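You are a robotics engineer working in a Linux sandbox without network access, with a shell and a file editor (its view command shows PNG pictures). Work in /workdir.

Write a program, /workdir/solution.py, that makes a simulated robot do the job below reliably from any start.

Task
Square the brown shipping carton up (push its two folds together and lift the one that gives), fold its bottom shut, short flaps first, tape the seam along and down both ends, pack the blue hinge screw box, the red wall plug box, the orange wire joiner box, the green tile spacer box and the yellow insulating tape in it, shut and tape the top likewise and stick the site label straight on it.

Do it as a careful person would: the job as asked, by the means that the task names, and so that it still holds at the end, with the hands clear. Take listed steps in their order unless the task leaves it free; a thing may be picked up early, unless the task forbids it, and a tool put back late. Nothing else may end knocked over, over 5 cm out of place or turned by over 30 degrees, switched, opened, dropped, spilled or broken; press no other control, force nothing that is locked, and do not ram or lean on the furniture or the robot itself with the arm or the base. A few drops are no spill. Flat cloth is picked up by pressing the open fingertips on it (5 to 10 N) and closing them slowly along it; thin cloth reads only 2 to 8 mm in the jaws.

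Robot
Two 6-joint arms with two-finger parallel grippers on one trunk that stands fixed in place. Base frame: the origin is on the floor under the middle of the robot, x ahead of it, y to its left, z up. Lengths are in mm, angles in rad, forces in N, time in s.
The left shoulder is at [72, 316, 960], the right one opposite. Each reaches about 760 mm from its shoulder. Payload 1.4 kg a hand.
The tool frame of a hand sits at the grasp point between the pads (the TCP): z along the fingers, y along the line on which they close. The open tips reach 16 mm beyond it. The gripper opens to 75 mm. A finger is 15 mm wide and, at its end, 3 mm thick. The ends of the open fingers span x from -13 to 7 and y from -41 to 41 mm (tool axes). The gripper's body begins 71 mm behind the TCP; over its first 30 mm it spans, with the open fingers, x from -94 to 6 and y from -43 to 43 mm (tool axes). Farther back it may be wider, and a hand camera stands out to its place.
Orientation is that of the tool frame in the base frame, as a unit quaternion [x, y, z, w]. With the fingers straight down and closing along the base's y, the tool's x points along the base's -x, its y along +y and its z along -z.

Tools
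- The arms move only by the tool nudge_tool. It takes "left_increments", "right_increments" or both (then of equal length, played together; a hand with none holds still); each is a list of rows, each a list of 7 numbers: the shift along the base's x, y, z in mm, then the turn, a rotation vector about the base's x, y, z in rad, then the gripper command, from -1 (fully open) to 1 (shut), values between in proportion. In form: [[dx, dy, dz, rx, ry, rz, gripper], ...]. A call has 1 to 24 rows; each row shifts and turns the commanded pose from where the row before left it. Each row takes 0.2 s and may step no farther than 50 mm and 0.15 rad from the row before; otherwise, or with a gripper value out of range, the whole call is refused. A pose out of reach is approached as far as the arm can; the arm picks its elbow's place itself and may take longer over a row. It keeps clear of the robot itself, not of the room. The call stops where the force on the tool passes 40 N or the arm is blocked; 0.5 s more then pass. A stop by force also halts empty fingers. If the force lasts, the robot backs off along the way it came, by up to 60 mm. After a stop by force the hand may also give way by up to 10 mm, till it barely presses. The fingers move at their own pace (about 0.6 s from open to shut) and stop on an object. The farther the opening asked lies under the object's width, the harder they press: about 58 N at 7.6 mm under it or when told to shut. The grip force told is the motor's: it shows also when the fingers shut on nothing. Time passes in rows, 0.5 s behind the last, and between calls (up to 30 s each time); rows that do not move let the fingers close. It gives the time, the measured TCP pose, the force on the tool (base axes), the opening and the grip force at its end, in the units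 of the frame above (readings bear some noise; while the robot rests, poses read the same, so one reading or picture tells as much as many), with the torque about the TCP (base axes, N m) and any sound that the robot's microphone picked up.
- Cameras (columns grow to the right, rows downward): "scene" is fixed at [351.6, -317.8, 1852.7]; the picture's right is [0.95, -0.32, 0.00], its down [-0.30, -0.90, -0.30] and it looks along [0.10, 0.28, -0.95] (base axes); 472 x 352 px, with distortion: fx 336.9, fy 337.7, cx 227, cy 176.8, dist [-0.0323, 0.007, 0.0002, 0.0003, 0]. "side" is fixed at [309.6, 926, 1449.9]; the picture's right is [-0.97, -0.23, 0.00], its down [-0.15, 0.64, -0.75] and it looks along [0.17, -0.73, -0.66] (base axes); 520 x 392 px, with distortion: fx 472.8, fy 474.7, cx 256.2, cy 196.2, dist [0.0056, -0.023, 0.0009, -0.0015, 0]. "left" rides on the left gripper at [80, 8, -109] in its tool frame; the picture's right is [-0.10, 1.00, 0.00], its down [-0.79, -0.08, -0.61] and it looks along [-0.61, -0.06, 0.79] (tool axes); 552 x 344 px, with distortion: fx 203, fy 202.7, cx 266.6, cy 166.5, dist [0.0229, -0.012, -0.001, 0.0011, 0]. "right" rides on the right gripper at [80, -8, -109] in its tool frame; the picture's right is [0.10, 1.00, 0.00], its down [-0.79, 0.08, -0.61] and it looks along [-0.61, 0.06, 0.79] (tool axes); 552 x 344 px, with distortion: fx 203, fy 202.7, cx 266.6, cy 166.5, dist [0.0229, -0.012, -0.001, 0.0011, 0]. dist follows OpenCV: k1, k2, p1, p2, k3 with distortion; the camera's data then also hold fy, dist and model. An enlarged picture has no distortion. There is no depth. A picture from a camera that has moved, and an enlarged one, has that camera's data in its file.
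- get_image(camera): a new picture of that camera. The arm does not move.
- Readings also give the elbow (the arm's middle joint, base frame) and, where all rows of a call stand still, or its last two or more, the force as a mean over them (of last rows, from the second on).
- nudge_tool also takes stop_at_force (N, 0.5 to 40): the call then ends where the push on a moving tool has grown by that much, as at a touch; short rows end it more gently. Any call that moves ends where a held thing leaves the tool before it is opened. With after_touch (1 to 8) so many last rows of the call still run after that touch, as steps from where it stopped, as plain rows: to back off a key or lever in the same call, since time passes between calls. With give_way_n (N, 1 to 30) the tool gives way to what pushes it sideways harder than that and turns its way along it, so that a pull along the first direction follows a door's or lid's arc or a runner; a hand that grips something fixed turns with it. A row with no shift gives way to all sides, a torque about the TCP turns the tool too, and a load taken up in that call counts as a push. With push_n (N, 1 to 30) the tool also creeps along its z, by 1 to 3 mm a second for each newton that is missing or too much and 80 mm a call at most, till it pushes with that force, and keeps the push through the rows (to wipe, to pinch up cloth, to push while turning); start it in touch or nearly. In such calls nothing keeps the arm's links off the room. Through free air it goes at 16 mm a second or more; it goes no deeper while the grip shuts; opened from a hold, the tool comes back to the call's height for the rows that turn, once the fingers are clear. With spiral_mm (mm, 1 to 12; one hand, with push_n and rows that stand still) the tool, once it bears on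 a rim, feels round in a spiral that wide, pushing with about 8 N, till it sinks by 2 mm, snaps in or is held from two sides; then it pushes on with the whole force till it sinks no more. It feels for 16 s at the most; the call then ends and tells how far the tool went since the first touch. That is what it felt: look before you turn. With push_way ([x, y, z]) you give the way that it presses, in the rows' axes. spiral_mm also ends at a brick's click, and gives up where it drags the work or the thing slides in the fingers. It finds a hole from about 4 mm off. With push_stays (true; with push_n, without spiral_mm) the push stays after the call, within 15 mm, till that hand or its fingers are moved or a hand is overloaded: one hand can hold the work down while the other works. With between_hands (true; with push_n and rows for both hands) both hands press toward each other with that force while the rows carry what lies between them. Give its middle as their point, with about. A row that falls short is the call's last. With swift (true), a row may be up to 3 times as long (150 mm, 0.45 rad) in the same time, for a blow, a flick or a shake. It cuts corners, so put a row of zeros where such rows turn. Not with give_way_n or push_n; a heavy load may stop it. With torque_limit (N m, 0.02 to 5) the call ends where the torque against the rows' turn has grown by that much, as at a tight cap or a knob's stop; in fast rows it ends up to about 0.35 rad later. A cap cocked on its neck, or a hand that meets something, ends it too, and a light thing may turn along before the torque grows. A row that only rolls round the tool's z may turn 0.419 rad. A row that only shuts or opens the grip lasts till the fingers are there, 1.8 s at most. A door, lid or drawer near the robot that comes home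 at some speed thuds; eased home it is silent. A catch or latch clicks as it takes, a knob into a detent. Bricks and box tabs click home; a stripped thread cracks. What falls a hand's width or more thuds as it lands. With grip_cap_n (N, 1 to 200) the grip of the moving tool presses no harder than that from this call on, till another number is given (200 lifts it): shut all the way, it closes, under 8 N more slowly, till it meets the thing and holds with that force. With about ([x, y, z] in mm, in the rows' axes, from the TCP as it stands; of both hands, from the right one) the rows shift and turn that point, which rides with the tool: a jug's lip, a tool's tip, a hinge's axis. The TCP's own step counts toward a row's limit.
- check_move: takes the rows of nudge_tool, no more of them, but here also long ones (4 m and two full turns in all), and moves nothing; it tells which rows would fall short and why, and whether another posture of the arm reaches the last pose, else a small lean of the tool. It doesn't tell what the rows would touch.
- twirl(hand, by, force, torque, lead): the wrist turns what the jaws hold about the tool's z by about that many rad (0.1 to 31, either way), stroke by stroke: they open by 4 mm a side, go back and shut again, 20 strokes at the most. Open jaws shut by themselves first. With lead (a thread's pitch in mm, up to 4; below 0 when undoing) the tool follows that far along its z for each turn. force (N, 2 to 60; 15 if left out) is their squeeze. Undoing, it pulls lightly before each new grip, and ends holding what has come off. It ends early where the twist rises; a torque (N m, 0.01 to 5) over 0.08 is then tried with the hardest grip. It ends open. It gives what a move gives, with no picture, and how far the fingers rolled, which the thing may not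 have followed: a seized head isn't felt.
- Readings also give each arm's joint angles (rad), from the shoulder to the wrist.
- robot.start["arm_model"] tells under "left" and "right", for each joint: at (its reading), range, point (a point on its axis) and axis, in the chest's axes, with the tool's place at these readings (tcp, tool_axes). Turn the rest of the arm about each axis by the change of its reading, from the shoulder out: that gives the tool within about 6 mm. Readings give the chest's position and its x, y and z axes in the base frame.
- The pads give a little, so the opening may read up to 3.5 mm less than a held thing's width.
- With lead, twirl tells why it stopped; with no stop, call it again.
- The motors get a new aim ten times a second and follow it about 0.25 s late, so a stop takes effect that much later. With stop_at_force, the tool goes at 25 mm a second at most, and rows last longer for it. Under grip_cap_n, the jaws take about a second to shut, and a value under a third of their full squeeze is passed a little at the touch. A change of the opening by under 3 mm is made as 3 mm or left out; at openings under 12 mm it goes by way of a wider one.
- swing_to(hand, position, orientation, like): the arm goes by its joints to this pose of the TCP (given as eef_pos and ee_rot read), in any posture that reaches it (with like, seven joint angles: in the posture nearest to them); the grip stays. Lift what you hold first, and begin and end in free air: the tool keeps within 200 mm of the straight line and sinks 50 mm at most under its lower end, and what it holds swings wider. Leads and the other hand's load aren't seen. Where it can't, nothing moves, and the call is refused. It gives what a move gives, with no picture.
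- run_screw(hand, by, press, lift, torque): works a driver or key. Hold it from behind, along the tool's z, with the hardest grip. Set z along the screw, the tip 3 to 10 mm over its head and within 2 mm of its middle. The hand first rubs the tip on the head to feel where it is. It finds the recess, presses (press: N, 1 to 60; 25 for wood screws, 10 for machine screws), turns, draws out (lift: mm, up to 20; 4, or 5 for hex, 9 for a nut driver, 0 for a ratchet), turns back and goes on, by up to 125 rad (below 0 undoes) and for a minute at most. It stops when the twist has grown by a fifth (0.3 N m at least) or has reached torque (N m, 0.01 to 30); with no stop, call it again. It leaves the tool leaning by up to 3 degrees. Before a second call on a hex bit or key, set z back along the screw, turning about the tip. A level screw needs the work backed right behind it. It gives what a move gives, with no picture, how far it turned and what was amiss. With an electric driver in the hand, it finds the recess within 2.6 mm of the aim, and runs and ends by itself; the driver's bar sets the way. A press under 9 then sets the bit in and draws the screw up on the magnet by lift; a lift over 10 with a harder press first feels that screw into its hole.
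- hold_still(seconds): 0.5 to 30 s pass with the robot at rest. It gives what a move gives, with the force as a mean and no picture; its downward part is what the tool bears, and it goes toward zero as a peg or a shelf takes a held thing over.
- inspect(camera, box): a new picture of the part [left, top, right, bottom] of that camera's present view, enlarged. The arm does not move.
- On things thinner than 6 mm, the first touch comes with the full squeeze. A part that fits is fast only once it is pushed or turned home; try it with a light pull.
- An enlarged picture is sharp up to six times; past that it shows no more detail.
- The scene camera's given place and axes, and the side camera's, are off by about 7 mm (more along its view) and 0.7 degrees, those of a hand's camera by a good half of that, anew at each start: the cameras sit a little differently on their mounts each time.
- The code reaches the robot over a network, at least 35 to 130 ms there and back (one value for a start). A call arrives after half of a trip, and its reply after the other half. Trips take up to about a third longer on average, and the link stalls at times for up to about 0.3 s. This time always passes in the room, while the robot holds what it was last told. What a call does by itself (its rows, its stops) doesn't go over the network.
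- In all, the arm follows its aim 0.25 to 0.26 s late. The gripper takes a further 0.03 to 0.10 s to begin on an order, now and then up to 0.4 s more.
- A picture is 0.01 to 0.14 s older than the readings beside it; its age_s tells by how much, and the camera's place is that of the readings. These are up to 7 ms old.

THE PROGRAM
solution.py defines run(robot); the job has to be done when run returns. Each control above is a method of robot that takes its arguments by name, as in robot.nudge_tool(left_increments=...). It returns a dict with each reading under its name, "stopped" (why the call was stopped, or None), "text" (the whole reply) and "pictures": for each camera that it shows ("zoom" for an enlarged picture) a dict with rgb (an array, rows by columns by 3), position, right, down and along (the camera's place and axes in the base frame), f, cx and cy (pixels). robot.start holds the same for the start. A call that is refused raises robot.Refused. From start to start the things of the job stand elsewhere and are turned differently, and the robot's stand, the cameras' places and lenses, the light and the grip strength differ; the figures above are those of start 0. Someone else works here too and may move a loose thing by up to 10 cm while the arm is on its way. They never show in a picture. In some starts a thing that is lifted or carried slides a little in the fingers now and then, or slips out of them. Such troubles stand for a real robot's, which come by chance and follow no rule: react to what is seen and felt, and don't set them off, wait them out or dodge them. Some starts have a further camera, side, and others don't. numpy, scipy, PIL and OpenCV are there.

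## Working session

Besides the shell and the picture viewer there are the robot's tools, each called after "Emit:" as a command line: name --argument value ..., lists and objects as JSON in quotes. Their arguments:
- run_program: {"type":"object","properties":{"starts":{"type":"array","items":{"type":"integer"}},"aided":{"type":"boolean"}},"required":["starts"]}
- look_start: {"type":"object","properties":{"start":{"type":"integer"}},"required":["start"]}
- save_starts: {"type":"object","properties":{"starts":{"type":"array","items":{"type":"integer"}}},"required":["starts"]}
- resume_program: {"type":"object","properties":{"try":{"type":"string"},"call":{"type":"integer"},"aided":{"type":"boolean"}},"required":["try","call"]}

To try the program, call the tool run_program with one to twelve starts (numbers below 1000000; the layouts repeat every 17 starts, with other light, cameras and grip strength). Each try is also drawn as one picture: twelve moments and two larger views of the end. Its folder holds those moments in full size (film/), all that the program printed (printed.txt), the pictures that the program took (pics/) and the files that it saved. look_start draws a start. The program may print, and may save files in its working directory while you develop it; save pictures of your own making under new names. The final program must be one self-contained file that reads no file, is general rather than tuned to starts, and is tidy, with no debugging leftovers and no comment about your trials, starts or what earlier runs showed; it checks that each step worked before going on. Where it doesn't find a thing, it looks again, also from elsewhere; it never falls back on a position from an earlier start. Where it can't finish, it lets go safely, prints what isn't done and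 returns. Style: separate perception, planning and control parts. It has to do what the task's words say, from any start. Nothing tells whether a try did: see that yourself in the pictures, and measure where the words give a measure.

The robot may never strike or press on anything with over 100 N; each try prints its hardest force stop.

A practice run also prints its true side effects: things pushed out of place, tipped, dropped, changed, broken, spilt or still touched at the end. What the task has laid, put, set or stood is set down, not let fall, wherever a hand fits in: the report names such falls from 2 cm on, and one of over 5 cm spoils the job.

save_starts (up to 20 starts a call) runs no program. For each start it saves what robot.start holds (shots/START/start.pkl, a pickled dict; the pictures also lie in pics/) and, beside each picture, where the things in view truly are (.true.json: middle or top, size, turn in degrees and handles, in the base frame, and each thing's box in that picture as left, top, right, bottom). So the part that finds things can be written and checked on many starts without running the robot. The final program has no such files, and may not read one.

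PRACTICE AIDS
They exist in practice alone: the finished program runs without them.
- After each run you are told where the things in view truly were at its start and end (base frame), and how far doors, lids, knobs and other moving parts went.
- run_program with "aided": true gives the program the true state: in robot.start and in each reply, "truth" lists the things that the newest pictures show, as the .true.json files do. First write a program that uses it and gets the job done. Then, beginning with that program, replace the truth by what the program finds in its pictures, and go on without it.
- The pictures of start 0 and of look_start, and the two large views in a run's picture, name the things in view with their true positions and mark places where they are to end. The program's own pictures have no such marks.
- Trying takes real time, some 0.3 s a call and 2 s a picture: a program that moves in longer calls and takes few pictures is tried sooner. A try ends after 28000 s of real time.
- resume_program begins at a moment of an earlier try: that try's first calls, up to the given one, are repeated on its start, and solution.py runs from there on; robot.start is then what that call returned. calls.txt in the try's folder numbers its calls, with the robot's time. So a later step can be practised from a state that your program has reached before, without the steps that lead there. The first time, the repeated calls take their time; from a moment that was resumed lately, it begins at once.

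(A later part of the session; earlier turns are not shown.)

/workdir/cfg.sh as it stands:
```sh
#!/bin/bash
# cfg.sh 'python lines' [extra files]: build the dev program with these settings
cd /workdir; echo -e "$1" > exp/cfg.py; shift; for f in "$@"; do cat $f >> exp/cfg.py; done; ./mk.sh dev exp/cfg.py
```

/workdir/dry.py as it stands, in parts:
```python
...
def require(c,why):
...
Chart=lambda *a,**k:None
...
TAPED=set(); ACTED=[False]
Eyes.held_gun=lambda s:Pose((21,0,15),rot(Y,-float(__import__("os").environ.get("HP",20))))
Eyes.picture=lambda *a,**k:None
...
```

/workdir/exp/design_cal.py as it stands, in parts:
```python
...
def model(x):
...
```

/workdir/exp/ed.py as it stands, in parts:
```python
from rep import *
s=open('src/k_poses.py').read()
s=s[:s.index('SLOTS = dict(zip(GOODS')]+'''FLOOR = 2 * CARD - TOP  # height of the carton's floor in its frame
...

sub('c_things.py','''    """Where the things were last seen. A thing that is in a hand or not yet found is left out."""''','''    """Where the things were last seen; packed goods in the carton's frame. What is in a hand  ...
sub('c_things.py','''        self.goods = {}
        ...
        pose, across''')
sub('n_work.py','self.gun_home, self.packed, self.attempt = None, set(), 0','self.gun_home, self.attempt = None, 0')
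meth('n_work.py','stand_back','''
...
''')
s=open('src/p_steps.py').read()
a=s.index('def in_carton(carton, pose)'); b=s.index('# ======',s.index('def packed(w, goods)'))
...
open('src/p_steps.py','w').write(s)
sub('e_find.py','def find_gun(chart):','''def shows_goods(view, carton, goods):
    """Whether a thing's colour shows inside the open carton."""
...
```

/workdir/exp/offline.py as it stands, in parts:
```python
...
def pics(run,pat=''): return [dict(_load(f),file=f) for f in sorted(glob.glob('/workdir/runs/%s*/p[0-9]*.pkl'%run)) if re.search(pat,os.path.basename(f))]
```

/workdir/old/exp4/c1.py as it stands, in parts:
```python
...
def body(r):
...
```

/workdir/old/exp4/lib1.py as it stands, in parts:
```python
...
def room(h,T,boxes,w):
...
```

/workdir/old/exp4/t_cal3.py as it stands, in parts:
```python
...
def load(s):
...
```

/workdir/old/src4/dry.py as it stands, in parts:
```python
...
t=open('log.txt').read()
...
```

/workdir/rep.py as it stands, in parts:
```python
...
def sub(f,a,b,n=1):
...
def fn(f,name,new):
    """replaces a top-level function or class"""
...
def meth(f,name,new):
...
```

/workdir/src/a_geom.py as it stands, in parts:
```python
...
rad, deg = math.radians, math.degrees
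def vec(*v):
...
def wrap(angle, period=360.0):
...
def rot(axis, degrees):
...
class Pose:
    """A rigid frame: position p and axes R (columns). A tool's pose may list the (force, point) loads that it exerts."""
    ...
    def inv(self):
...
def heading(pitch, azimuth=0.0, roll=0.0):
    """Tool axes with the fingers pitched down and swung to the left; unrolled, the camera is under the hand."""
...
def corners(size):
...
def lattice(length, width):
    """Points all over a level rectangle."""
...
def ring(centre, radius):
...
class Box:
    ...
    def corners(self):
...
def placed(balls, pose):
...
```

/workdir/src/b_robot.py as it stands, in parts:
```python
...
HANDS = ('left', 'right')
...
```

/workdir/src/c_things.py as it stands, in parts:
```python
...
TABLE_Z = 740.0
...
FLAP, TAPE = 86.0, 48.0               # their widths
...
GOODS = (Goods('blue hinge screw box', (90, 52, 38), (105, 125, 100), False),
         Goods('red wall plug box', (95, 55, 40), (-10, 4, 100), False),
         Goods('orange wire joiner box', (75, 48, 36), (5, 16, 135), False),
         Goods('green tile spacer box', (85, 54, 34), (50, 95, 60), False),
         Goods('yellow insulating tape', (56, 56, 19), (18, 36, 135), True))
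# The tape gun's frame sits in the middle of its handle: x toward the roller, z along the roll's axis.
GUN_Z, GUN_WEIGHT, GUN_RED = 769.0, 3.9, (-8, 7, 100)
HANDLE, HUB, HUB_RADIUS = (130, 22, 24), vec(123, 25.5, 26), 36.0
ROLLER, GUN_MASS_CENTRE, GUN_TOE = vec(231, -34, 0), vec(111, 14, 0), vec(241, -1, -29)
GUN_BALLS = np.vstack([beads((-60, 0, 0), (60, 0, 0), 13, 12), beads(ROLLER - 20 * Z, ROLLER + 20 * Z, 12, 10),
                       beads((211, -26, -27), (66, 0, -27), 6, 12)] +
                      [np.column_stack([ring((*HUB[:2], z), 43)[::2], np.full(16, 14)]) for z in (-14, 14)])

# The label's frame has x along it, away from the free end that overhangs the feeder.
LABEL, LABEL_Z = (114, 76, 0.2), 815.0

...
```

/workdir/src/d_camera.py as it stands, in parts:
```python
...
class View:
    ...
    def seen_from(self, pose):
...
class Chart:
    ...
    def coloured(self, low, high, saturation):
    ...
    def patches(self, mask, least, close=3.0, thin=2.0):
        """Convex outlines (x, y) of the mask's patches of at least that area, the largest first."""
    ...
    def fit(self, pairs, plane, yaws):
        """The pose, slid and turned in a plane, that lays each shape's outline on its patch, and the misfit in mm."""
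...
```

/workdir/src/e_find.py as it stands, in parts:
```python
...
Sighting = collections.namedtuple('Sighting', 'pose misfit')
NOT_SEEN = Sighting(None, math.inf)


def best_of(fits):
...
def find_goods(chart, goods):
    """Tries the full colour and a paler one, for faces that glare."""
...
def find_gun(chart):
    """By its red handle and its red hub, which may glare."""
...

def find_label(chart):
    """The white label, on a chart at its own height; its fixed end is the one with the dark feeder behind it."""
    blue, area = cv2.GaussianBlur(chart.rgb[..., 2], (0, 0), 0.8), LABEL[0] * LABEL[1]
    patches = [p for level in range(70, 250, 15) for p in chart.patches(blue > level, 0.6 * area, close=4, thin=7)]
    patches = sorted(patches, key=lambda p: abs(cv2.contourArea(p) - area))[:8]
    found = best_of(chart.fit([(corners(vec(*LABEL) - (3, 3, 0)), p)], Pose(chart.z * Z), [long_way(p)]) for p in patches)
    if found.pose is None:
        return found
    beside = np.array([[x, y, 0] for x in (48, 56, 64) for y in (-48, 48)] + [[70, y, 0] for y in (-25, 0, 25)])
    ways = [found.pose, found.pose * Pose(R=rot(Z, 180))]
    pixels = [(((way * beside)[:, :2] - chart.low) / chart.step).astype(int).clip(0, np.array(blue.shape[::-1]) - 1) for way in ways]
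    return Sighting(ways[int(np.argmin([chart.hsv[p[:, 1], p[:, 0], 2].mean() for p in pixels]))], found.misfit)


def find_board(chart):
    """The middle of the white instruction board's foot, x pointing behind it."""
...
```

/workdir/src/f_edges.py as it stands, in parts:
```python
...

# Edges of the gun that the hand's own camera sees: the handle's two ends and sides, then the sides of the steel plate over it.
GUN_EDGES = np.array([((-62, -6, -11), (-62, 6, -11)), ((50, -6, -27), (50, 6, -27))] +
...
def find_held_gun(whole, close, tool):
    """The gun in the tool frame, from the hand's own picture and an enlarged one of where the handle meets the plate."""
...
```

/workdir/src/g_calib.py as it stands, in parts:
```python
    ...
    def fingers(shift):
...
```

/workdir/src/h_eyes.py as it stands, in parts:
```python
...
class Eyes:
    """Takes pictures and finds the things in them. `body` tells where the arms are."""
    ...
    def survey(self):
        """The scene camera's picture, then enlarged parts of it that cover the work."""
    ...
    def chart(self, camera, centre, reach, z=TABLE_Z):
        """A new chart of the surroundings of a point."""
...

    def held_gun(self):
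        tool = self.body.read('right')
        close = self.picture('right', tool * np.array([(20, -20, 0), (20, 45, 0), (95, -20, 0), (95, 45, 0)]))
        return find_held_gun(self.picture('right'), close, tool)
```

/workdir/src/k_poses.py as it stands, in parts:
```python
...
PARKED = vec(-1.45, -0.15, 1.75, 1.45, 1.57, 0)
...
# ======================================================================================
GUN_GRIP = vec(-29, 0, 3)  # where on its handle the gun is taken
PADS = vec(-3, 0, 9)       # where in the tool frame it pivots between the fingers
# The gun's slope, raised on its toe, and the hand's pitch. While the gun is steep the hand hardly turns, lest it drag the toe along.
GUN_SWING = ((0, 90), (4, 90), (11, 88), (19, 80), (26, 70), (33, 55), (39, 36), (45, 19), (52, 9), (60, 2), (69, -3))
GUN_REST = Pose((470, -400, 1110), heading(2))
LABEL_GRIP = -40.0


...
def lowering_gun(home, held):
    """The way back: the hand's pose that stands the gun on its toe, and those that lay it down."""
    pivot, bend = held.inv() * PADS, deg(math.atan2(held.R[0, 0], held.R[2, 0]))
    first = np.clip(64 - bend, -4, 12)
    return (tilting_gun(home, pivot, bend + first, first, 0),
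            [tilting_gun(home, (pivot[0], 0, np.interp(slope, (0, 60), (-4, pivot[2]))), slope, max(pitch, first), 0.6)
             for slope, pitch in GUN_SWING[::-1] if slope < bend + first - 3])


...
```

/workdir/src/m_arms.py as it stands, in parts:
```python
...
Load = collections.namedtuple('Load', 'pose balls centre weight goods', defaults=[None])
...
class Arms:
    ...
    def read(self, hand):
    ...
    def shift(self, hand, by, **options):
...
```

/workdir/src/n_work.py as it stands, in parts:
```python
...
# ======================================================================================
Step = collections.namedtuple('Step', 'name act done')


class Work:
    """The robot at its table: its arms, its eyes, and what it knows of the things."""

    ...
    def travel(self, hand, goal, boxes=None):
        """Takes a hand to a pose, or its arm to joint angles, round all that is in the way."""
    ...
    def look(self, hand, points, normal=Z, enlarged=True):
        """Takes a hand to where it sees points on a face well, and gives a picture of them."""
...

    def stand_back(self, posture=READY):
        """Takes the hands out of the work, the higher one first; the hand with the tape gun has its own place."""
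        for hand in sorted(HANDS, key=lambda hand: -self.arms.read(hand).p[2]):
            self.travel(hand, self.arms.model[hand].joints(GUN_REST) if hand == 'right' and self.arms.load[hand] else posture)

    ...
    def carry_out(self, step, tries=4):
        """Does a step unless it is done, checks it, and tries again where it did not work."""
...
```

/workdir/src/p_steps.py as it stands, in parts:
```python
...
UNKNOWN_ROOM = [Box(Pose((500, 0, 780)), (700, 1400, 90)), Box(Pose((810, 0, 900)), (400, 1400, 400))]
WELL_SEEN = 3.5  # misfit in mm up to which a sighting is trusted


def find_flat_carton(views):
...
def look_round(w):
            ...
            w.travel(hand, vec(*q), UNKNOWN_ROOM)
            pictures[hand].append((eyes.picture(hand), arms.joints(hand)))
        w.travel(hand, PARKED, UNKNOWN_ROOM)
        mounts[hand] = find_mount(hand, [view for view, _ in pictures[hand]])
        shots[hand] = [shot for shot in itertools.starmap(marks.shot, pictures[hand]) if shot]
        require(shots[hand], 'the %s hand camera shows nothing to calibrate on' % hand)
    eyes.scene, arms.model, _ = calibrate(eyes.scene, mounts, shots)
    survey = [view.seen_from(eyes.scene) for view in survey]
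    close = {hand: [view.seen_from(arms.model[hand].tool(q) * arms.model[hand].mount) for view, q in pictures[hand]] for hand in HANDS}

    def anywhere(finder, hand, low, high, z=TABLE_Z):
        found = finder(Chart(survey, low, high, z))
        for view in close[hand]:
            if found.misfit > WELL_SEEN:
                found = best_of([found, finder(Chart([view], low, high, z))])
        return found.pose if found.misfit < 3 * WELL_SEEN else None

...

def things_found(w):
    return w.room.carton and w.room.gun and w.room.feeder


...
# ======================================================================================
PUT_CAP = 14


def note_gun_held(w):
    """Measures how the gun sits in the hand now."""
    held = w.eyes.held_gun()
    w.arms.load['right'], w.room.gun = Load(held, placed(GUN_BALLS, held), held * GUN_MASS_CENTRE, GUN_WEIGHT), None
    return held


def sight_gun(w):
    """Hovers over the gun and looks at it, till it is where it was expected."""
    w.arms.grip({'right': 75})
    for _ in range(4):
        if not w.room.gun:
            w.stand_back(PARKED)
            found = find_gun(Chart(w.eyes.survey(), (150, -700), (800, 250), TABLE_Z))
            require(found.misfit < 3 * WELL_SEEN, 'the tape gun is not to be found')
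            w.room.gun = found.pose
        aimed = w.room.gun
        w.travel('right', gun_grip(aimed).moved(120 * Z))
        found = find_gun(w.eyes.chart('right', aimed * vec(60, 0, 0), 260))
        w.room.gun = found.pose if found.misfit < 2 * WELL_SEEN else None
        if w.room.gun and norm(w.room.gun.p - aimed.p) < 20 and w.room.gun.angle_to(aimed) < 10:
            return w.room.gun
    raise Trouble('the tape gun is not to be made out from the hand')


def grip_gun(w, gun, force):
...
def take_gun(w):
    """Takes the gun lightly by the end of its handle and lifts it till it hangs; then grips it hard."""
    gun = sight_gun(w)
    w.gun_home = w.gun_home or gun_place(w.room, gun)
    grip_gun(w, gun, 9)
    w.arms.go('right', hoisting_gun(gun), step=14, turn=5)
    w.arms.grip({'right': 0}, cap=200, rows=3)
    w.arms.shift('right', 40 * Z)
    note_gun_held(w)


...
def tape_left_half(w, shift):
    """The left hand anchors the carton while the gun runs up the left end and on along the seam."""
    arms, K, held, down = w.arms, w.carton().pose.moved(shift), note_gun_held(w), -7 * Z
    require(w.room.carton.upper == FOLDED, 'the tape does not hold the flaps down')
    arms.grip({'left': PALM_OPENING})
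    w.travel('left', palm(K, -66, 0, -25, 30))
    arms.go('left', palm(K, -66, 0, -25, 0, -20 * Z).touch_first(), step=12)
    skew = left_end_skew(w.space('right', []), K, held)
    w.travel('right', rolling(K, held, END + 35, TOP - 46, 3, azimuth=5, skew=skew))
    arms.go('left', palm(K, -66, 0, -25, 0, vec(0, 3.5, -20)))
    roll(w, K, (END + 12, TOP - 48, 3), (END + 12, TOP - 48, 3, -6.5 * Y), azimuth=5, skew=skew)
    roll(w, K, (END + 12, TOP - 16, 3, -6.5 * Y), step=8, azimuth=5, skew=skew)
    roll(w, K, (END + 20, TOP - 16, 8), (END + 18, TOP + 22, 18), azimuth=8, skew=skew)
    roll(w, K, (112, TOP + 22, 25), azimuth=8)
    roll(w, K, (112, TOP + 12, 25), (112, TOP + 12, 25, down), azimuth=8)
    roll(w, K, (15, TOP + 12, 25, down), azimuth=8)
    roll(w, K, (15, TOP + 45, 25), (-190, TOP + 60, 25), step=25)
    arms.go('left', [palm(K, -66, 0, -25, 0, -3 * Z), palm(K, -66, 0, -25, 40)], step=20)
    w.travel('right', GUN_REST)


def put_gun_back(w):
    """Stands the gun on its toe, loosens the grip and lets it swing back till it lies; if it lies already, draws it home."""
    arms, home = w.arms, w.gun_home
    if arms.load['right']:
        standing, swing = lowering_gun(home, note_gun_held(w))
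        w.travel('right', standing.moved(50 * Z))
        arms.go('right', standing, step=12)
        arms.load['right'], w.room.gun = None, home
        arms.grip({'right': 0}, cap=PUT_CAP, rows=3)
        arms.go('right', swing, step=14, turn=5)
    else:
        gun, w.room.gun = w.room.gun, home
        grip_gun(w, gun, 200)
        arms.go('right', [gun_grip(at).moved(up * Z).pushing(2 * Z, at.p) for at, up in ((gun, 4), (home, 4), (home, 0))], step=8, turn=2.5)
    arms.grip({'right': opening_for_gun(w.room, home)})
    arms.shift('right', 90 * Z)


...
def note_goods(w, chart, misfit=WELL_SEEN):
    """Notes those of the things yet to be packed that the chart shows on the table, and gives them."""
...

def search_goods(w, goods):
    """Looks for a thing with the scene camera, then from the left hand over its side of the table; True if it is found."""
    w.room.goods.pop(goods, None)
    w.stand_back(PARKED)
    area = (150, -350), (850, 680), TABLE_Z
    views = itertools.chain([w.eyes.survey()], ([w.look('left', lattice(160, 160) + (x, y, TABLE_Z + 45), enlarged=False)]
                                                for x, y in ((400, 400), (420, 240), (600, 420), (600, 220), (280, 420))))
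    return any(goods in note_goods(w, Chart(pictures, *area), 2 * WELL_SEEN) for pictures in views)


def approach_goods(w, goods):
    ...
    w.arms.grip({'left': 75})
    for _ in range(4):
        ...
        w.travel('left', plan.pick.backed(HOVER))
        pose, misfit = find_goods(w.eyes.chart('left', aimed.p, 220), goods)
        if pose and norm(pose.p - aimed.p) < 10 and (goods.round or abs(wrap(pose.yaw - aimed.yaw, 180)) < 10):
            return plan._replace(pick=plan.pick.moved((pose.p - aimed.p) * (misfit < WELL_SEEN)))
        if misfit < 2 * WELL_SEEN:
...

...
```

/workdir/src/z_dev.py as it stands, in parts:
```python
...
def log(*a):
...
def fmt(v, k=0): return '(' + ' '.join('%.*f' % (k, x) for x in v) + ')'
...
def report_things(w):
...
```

View /workdir/v/a.png

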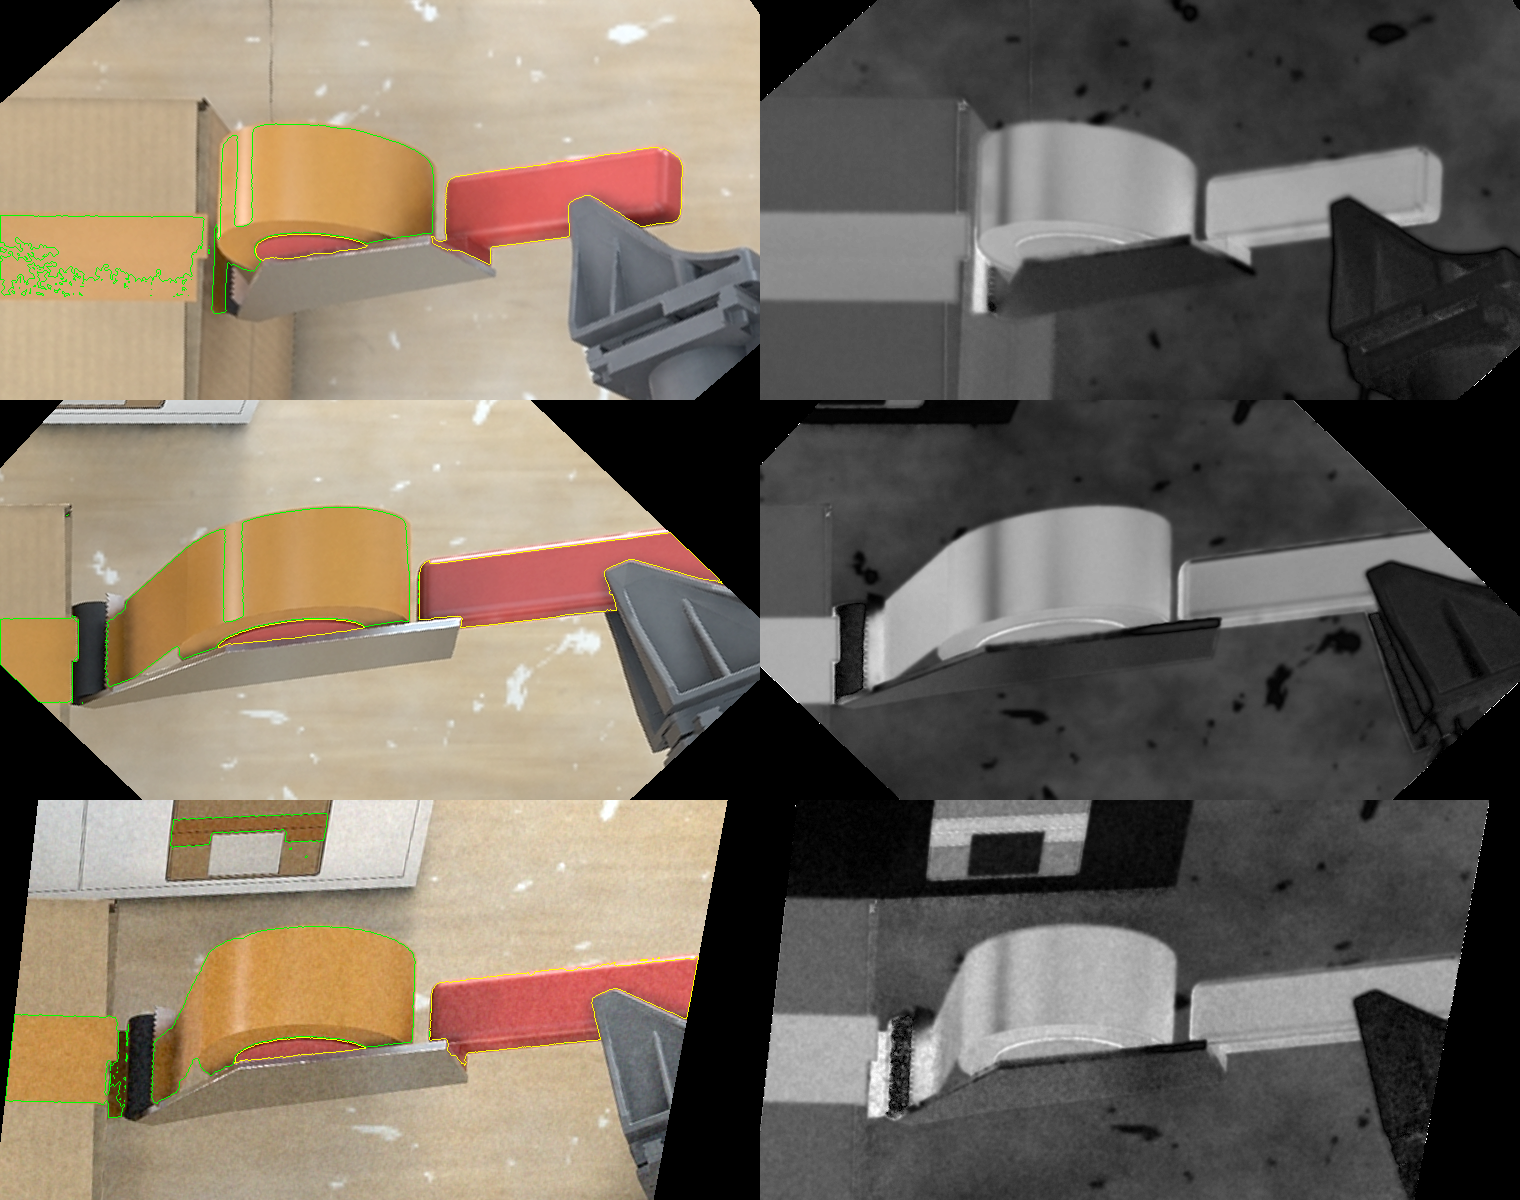

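```bash
cd /workdir && export OMP_NUM_THREADS=1 && python3 - <<'E'
from rep import *
import re
p='src/f_edges.py'; s=open(p).read(); i=s.index("# Edges of the gun that the hand's own camera sees"); open(p,'w').write(s[:i].rstrip('\n')+'\n')
sub('c_things.py',"GUN_Z, GUN_WEIGHT, GUN_RED = 769.0, 3.9, (-8, 7, 100)","GUN_Z, GUN_WEIGHT, GUN_RED, TAPE_BROWN = 769.0, 3.9, (-8, 7, 100), (9, 22, 135)")
sub('c_things.py',"ROLLER, GUN_MASS_CENTRE,","""HANDLE_OUTLINE = np.vstack([corners(vec(*HANDLE) - cut) for cut in ((0, 6, 6), (6, 0, 6), (6, 6, 0))] + [corners((15, 22, 0)) + (57, 0, -26)])
ROLL_OUTLINE = np.vstack([ring((*HUB[:2], z), 55) for z in (-24, 24)] + [corners((0, 0, TAPE)) + (222, -24, 0)])
ROLLER, GUN_MASS_CENTRE,""")
sub('e_find.py','def find_label(chart):','''def find_held_gun(chart, expected):
    """By its handle and its roll, seen edge on; it can have slid and turned only in the plane between the fingers."""
    edge_on = Pose(R=rot(X, -90))
    handles, rolls = chart.patches(chart.coloured(*GUN_RED), 1800, close=1.5), chart.patches(chart.coloured(*TAPE_BROWN), 3500, close=7)
    pose, misfit = best_of(chart.fit([(edge_on.inv() * HANDLE_OUTLINE, handle), (edge_on.inv() * ROLL_OUTLINE, roll)], expected * edge_on, [0])
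                           for handle in handles[:3] for roll in rolls[:3])
    return Sighting(pose and pose * edge_on.inv(), misfit)


def find_label(chart):''')
meth('h_eyes.py','held_gun','''    def held_gun(self):
        """The tape gun in the frame of the hand that shows it."""
        tool = self.body.read('right')
        middle = tool * GUN_HELD * GUN_MASS_CENTRE
        pose, misfit = find_held_gun(self.chart('scene', middle, 190, middle[2]), tool * GUN_HELD)
        require(misfit < 8, 'the tape gun does not show in the hand')
        return tool.inv() * pose
''')
sub('c_things.py',"\n# The label's frame","GUN_HELD = Pose((23, 0, 13), rot(Y, -18))  # about how it hangs in the right hand's tool frame\n\n# The label's frame")
sub('k_poses.py',"GUN_GRIP = vec(-29, 0, 3) ","GUN_GRIP = vec(-29, 0, 7) ")
sub('k_poses.py',"PADS = vec(-3, 0, 9) ","PADS = vec(-3, 0, 6) ")
sub('k_poses.py',"GUN_REST = Pose((470, -400, 1110), heading(2))\n","GUN_REST = Pose((470, -400, 1110), heading(2))\nGUN_SHOWN = Pose((440, -490, 970), rot(X, 80) @ rot(Y, 90)) * GUN_HELD.inv()\n")
sub('k_poses.py',"(-4, pivot[2])","(-2, pivot[2])")
fn('p_steps.py','note_gun_held','''def note_gun_held(w, held):
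    w.arms.load['right'], w.room.gun = Load(held, placed(GUN_BALLS, held), held * GUN_MASS_CENTRE, GUN_WEIGHT), None
    return held


def measure_gun(w):
    """Shows the gun to the scene camera, to see how it sits in the hand now."""
    w.travel('right', GUN_SHOWN)
    return note_gun_held(w, w.eyes.held_gun())
''')
sub('p_steps.py',"note_gun_held(w)\n","measure_gun(w)\n",0)
sub('p_steps.py',"note_gun_held(w), -7","measure_gun(w), -7")
sub('p_steps.py',"lowering_gun(home, note_gun_held(w))","lowering_gun(home, measure_gun(w))")
sub('p_steps.py',"""    w.arms.shift('right', 40 * Z)
    measure_gun(w)
""","""    note_gun_held(w, GUN_HELD)
    w.arms.shift('right', 40 * Z)
""")
sub('p_steps.py','PUT_CAP = 14\n','PUT_CAP, TAKE_CAP = 12, 9\n')
sub('p_steps.py','grip_gun(w, gun, 9)','grip_gun(w, gun, TAKE_CAP)')
# searching
sub('p_steps.py',"WELL_SEEN = 3.5  # misfit in mm up to which a sighting is trusted\n","")
sub('e_find.py',"NOT_SEEN = Sighting(None, math.inf)\n","NOT_SEEN = Sighting(None, math.inf)\nWELL_SEEN = 3.0  # misfit in mm up to which a sighting is trusted\n")
sub('n_work.py',"Step = collections.namedtuple('Step', 'name act done')\n","""Step = collections.namedtuple('Step', 'name act done')
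# Each hand's side of the table, and the places on it that the hand looks at when it seeks a thing.
AREA = {'left': ((150, -120), (850, 680)), 'right': ((150, -750), (850, -150))}
LOOKOUTS = {'left': ((330, 300), (420, 420), (440, 200), (600, 420), (600, 220)), 'right': ((350, -470), (500, -470), (450, -280), (630, -400))}
""")
sub('n_work.py','''    def stand_back(self''','''    def sweep(self, hand, *known):
        """Pictures of a hand's side of the table: those known or the scene camera's, then the hand's from one place after another."""
        if not known:
            self.stand_back(PARKED)
        yield from known or [self.eyes.survey()]
        for x, y in LOOKOUTS[hand]:
            yield [self.look(hand, lattice(160, 160) + (x, y, LABEL_Z), enlarged=False)]

    def search(self, hand, finder, z, *known):
        """Where a thing is on that hand's side of the table, or None."""
        found = NOT_SEEN
        for views in self.sweep(hand, *known):
            found = best_of([found, finder(Chart(views, *AREA[hand], z))])
            if found.misfit < WELL_SEEN:
                break
        return found.pose if found.misfit < 2 * WELL_SEEN else None

    def stand_back(self''')
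s=open('src/p_steps.py').read()
a=s.index("    close = {hand: [view.seen_from"); b=s.index("def things_found")
s=s[:a]+'''    known = {hand: [survey] + [[view.seen_from(arms.model[hand].tool(q) * arms.model[hand].mount)] for view, q in pictures[hand]]
             for hand in HANDS}
    room.carton, w.carton_seen_at = find_flat_carton(survey), arms.moves
    room.board = find_board(Chart(survey, (400, -600), (1100, 500), TABLE_Z, step=2.5)).pose
    room.gun = w.search('right', find_gun, TABLE_Z, *known['right'])
    room.feeder = w.search('right', find_label, LABEL_Z, *known['right'])
    for goods in GOODS:
        pose = w.search('left', functools.partial(find_goods, goods=goods), TABLE_Z, *known['left'])
        room.goods.update({goods: pose} if pose else {})


'''+s[b:]
open('src/p_steps.py','w').write(s)
sub('p_steps.py','''        if not w.room.gun:
            w.stand_back(PARKED)
            found = find_gun(Chart(w.eyes.survey(), (150, -700), (800, 250), TABLE_Z))
            require(found.misfit < 3 * WELL_SEEN, 'the tape gun is not to be found')
            w.room.gun = found.pose
        aimed = w.room.gun
''','''        aimed = w.room.gun = w.room.gun or w.search('right', find_gun, TABLE_Z)
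        require(aimed, 'the tape gun is not to be found')
''')
fn('p_steps.py','search_goods','''def search_goods(w, goods):
    """Looks for a thing all over the left side of the table; True if it is found."""
    w.room.goods.pop(goods, None)
    return any(goods in note_goods(w, Chart(views, *AREA['left'], TABLE_Z), 2 * WELL_SEEN) for views in w.sweep('left'))
''')
sub('p_steps.py','''        w.stand_back(PARKED)
        found = find_label(Chart(w.eyes.survey(), (150, -750), (750, -200), LABEL_Z))
        w.room.feeder = found.pose if found.misfit < 2 * WELL_SEEN else aimed
''','''        w.room.feeder = w.search('right', find_label, LABEL_Z) or aimed
''')
sub('p_steps.py',"""        pose, misfit = find_goods(w.eyes.chart('left', aimed.p, 220), goods)
""","""        chart = w.eyes.chart('left', aimed.p, 220)
        note_goods(w, chart)
        pose, misfit = find_goods(chart, goods)
""")
E
sed -i 's/^Eyes.held_gun=.*/Eyes.held_gun=lambda s:GUN_HELD/; s/^def find_goods(ch,g): return .*/def find_goods(ch,goods): return Sighting(W.room.goods[goods],0) if goods in W.room.goods else NOT_SEEN/' dry.py
cat > exp/g11.py <<'E'
LAST_STEP = 0
def hstr(h): return 'x %.0f zc %.1f pitch %.1f' % (h.p[0], h.p[2] - h.p[0] * h.R[2, 0] / h.R[0, 0], -deg(math.atan2(h.R[2, 0], h.R[0, 0])))
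_held = Eyes.held_gun
def _held2(s):
    try: return _held(s)
    except Trouble: return GUN_HELD
Eyes.held_gun = _held2
def after_step(w, i):
    global TAKE_CAP
    A = w.arms; report_things(w)
    for TAKE_CAP in (9, 12, 9, 12, 9):
        w.carry_out(Step('take', take_gun, gun_in_hand)); home = w.gun_home
        held = measure_gun(w)
        put_gun_back(w)
        g = sight_gun(w)
        log('RESULT cap %d: %s | off home %s %.1f' % (TAKE_CAP, hstr(held), fmt(g * HUB - home * HUB), wrap(g.yaw - home.yaw)))
E
(./dry.py 0 1 2 3 4 5 6 7 8 -s 10 10 > /tmp/d1 2>&1 &  ./dry.py 9 10 11 12 13 14 15 16 -s 10 10 > /tmp/d2 2>&1; wait); cut -c1-200 /tmp/d1 /tmp/d2; ./cfg.sh "TRIES=1" exp/g11.py; python3 - <<'E'
exec(open('/workdir/exp/offline.py').read())
for run in ('072_start3','072_start5','072_start10'):
  for a in pics(run,'tape_.*_scene')[:2]:
    g=a['tools']['right']*GUN_HELD; c=g*GUN_MASS_CENTRE; ch=Chart([a['view']],c[:2]-190,c[:2]+190,c[2],1.0)
    f=find_held_gun(ch,g); t=a['truth']['red tape gun']
    if f.pose: h=a['tools']['right'].inv()*f.pose; print(run,h.p,'%.1f'%deg(math.atan2(h.R[2,0],h.R[0,0])),'%.1f'%f.misfit,f.pose.p-t['handles'][0],f.pose*vec(90,17,0)-t['centre'])
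    else: print(run,'none')
E
```

```text
calls/robot s/cpu 0:53/136/9 1:53/134/6 2:54/136/5
10 take_gun:8 ro L12:-3
10 carton:4 ro L12:-3
calls/robot s/cpu 9:53/134/7 10:54/136/5 11:53/134/6
072_start3 [14.8  0.  24.2] 13.1 10.0 [ 1.8  2.5 -1.9] [0.  0.6 0.9]
072_start3 [15.6  0.  29.9] 14.9 40.3 [ 5.   6.3 -3.9] [ 5.6  2.8 -2.2]
072_start5 [28.6  0.  31.8] 17.5 8.4 [ 5.8 12.4 -8. ] [ 4.6 10.7 -4.7]
072_start5 [18.7 -0.  29. ] 19.1 9.0 [ 5.7  4.9 -1.2] [5.4 1.5 0.7]
072_start10 [17.5 -0.  21.8] 17.1 6.7 [-0.6  4.3 -1. ] [0.2 2.1 1.5]
072_start10 [19.1  0.  24.8] 16.4 3.8 [-0.3  8.3 -2.4] [-0.1  4.7 -2.1]
```

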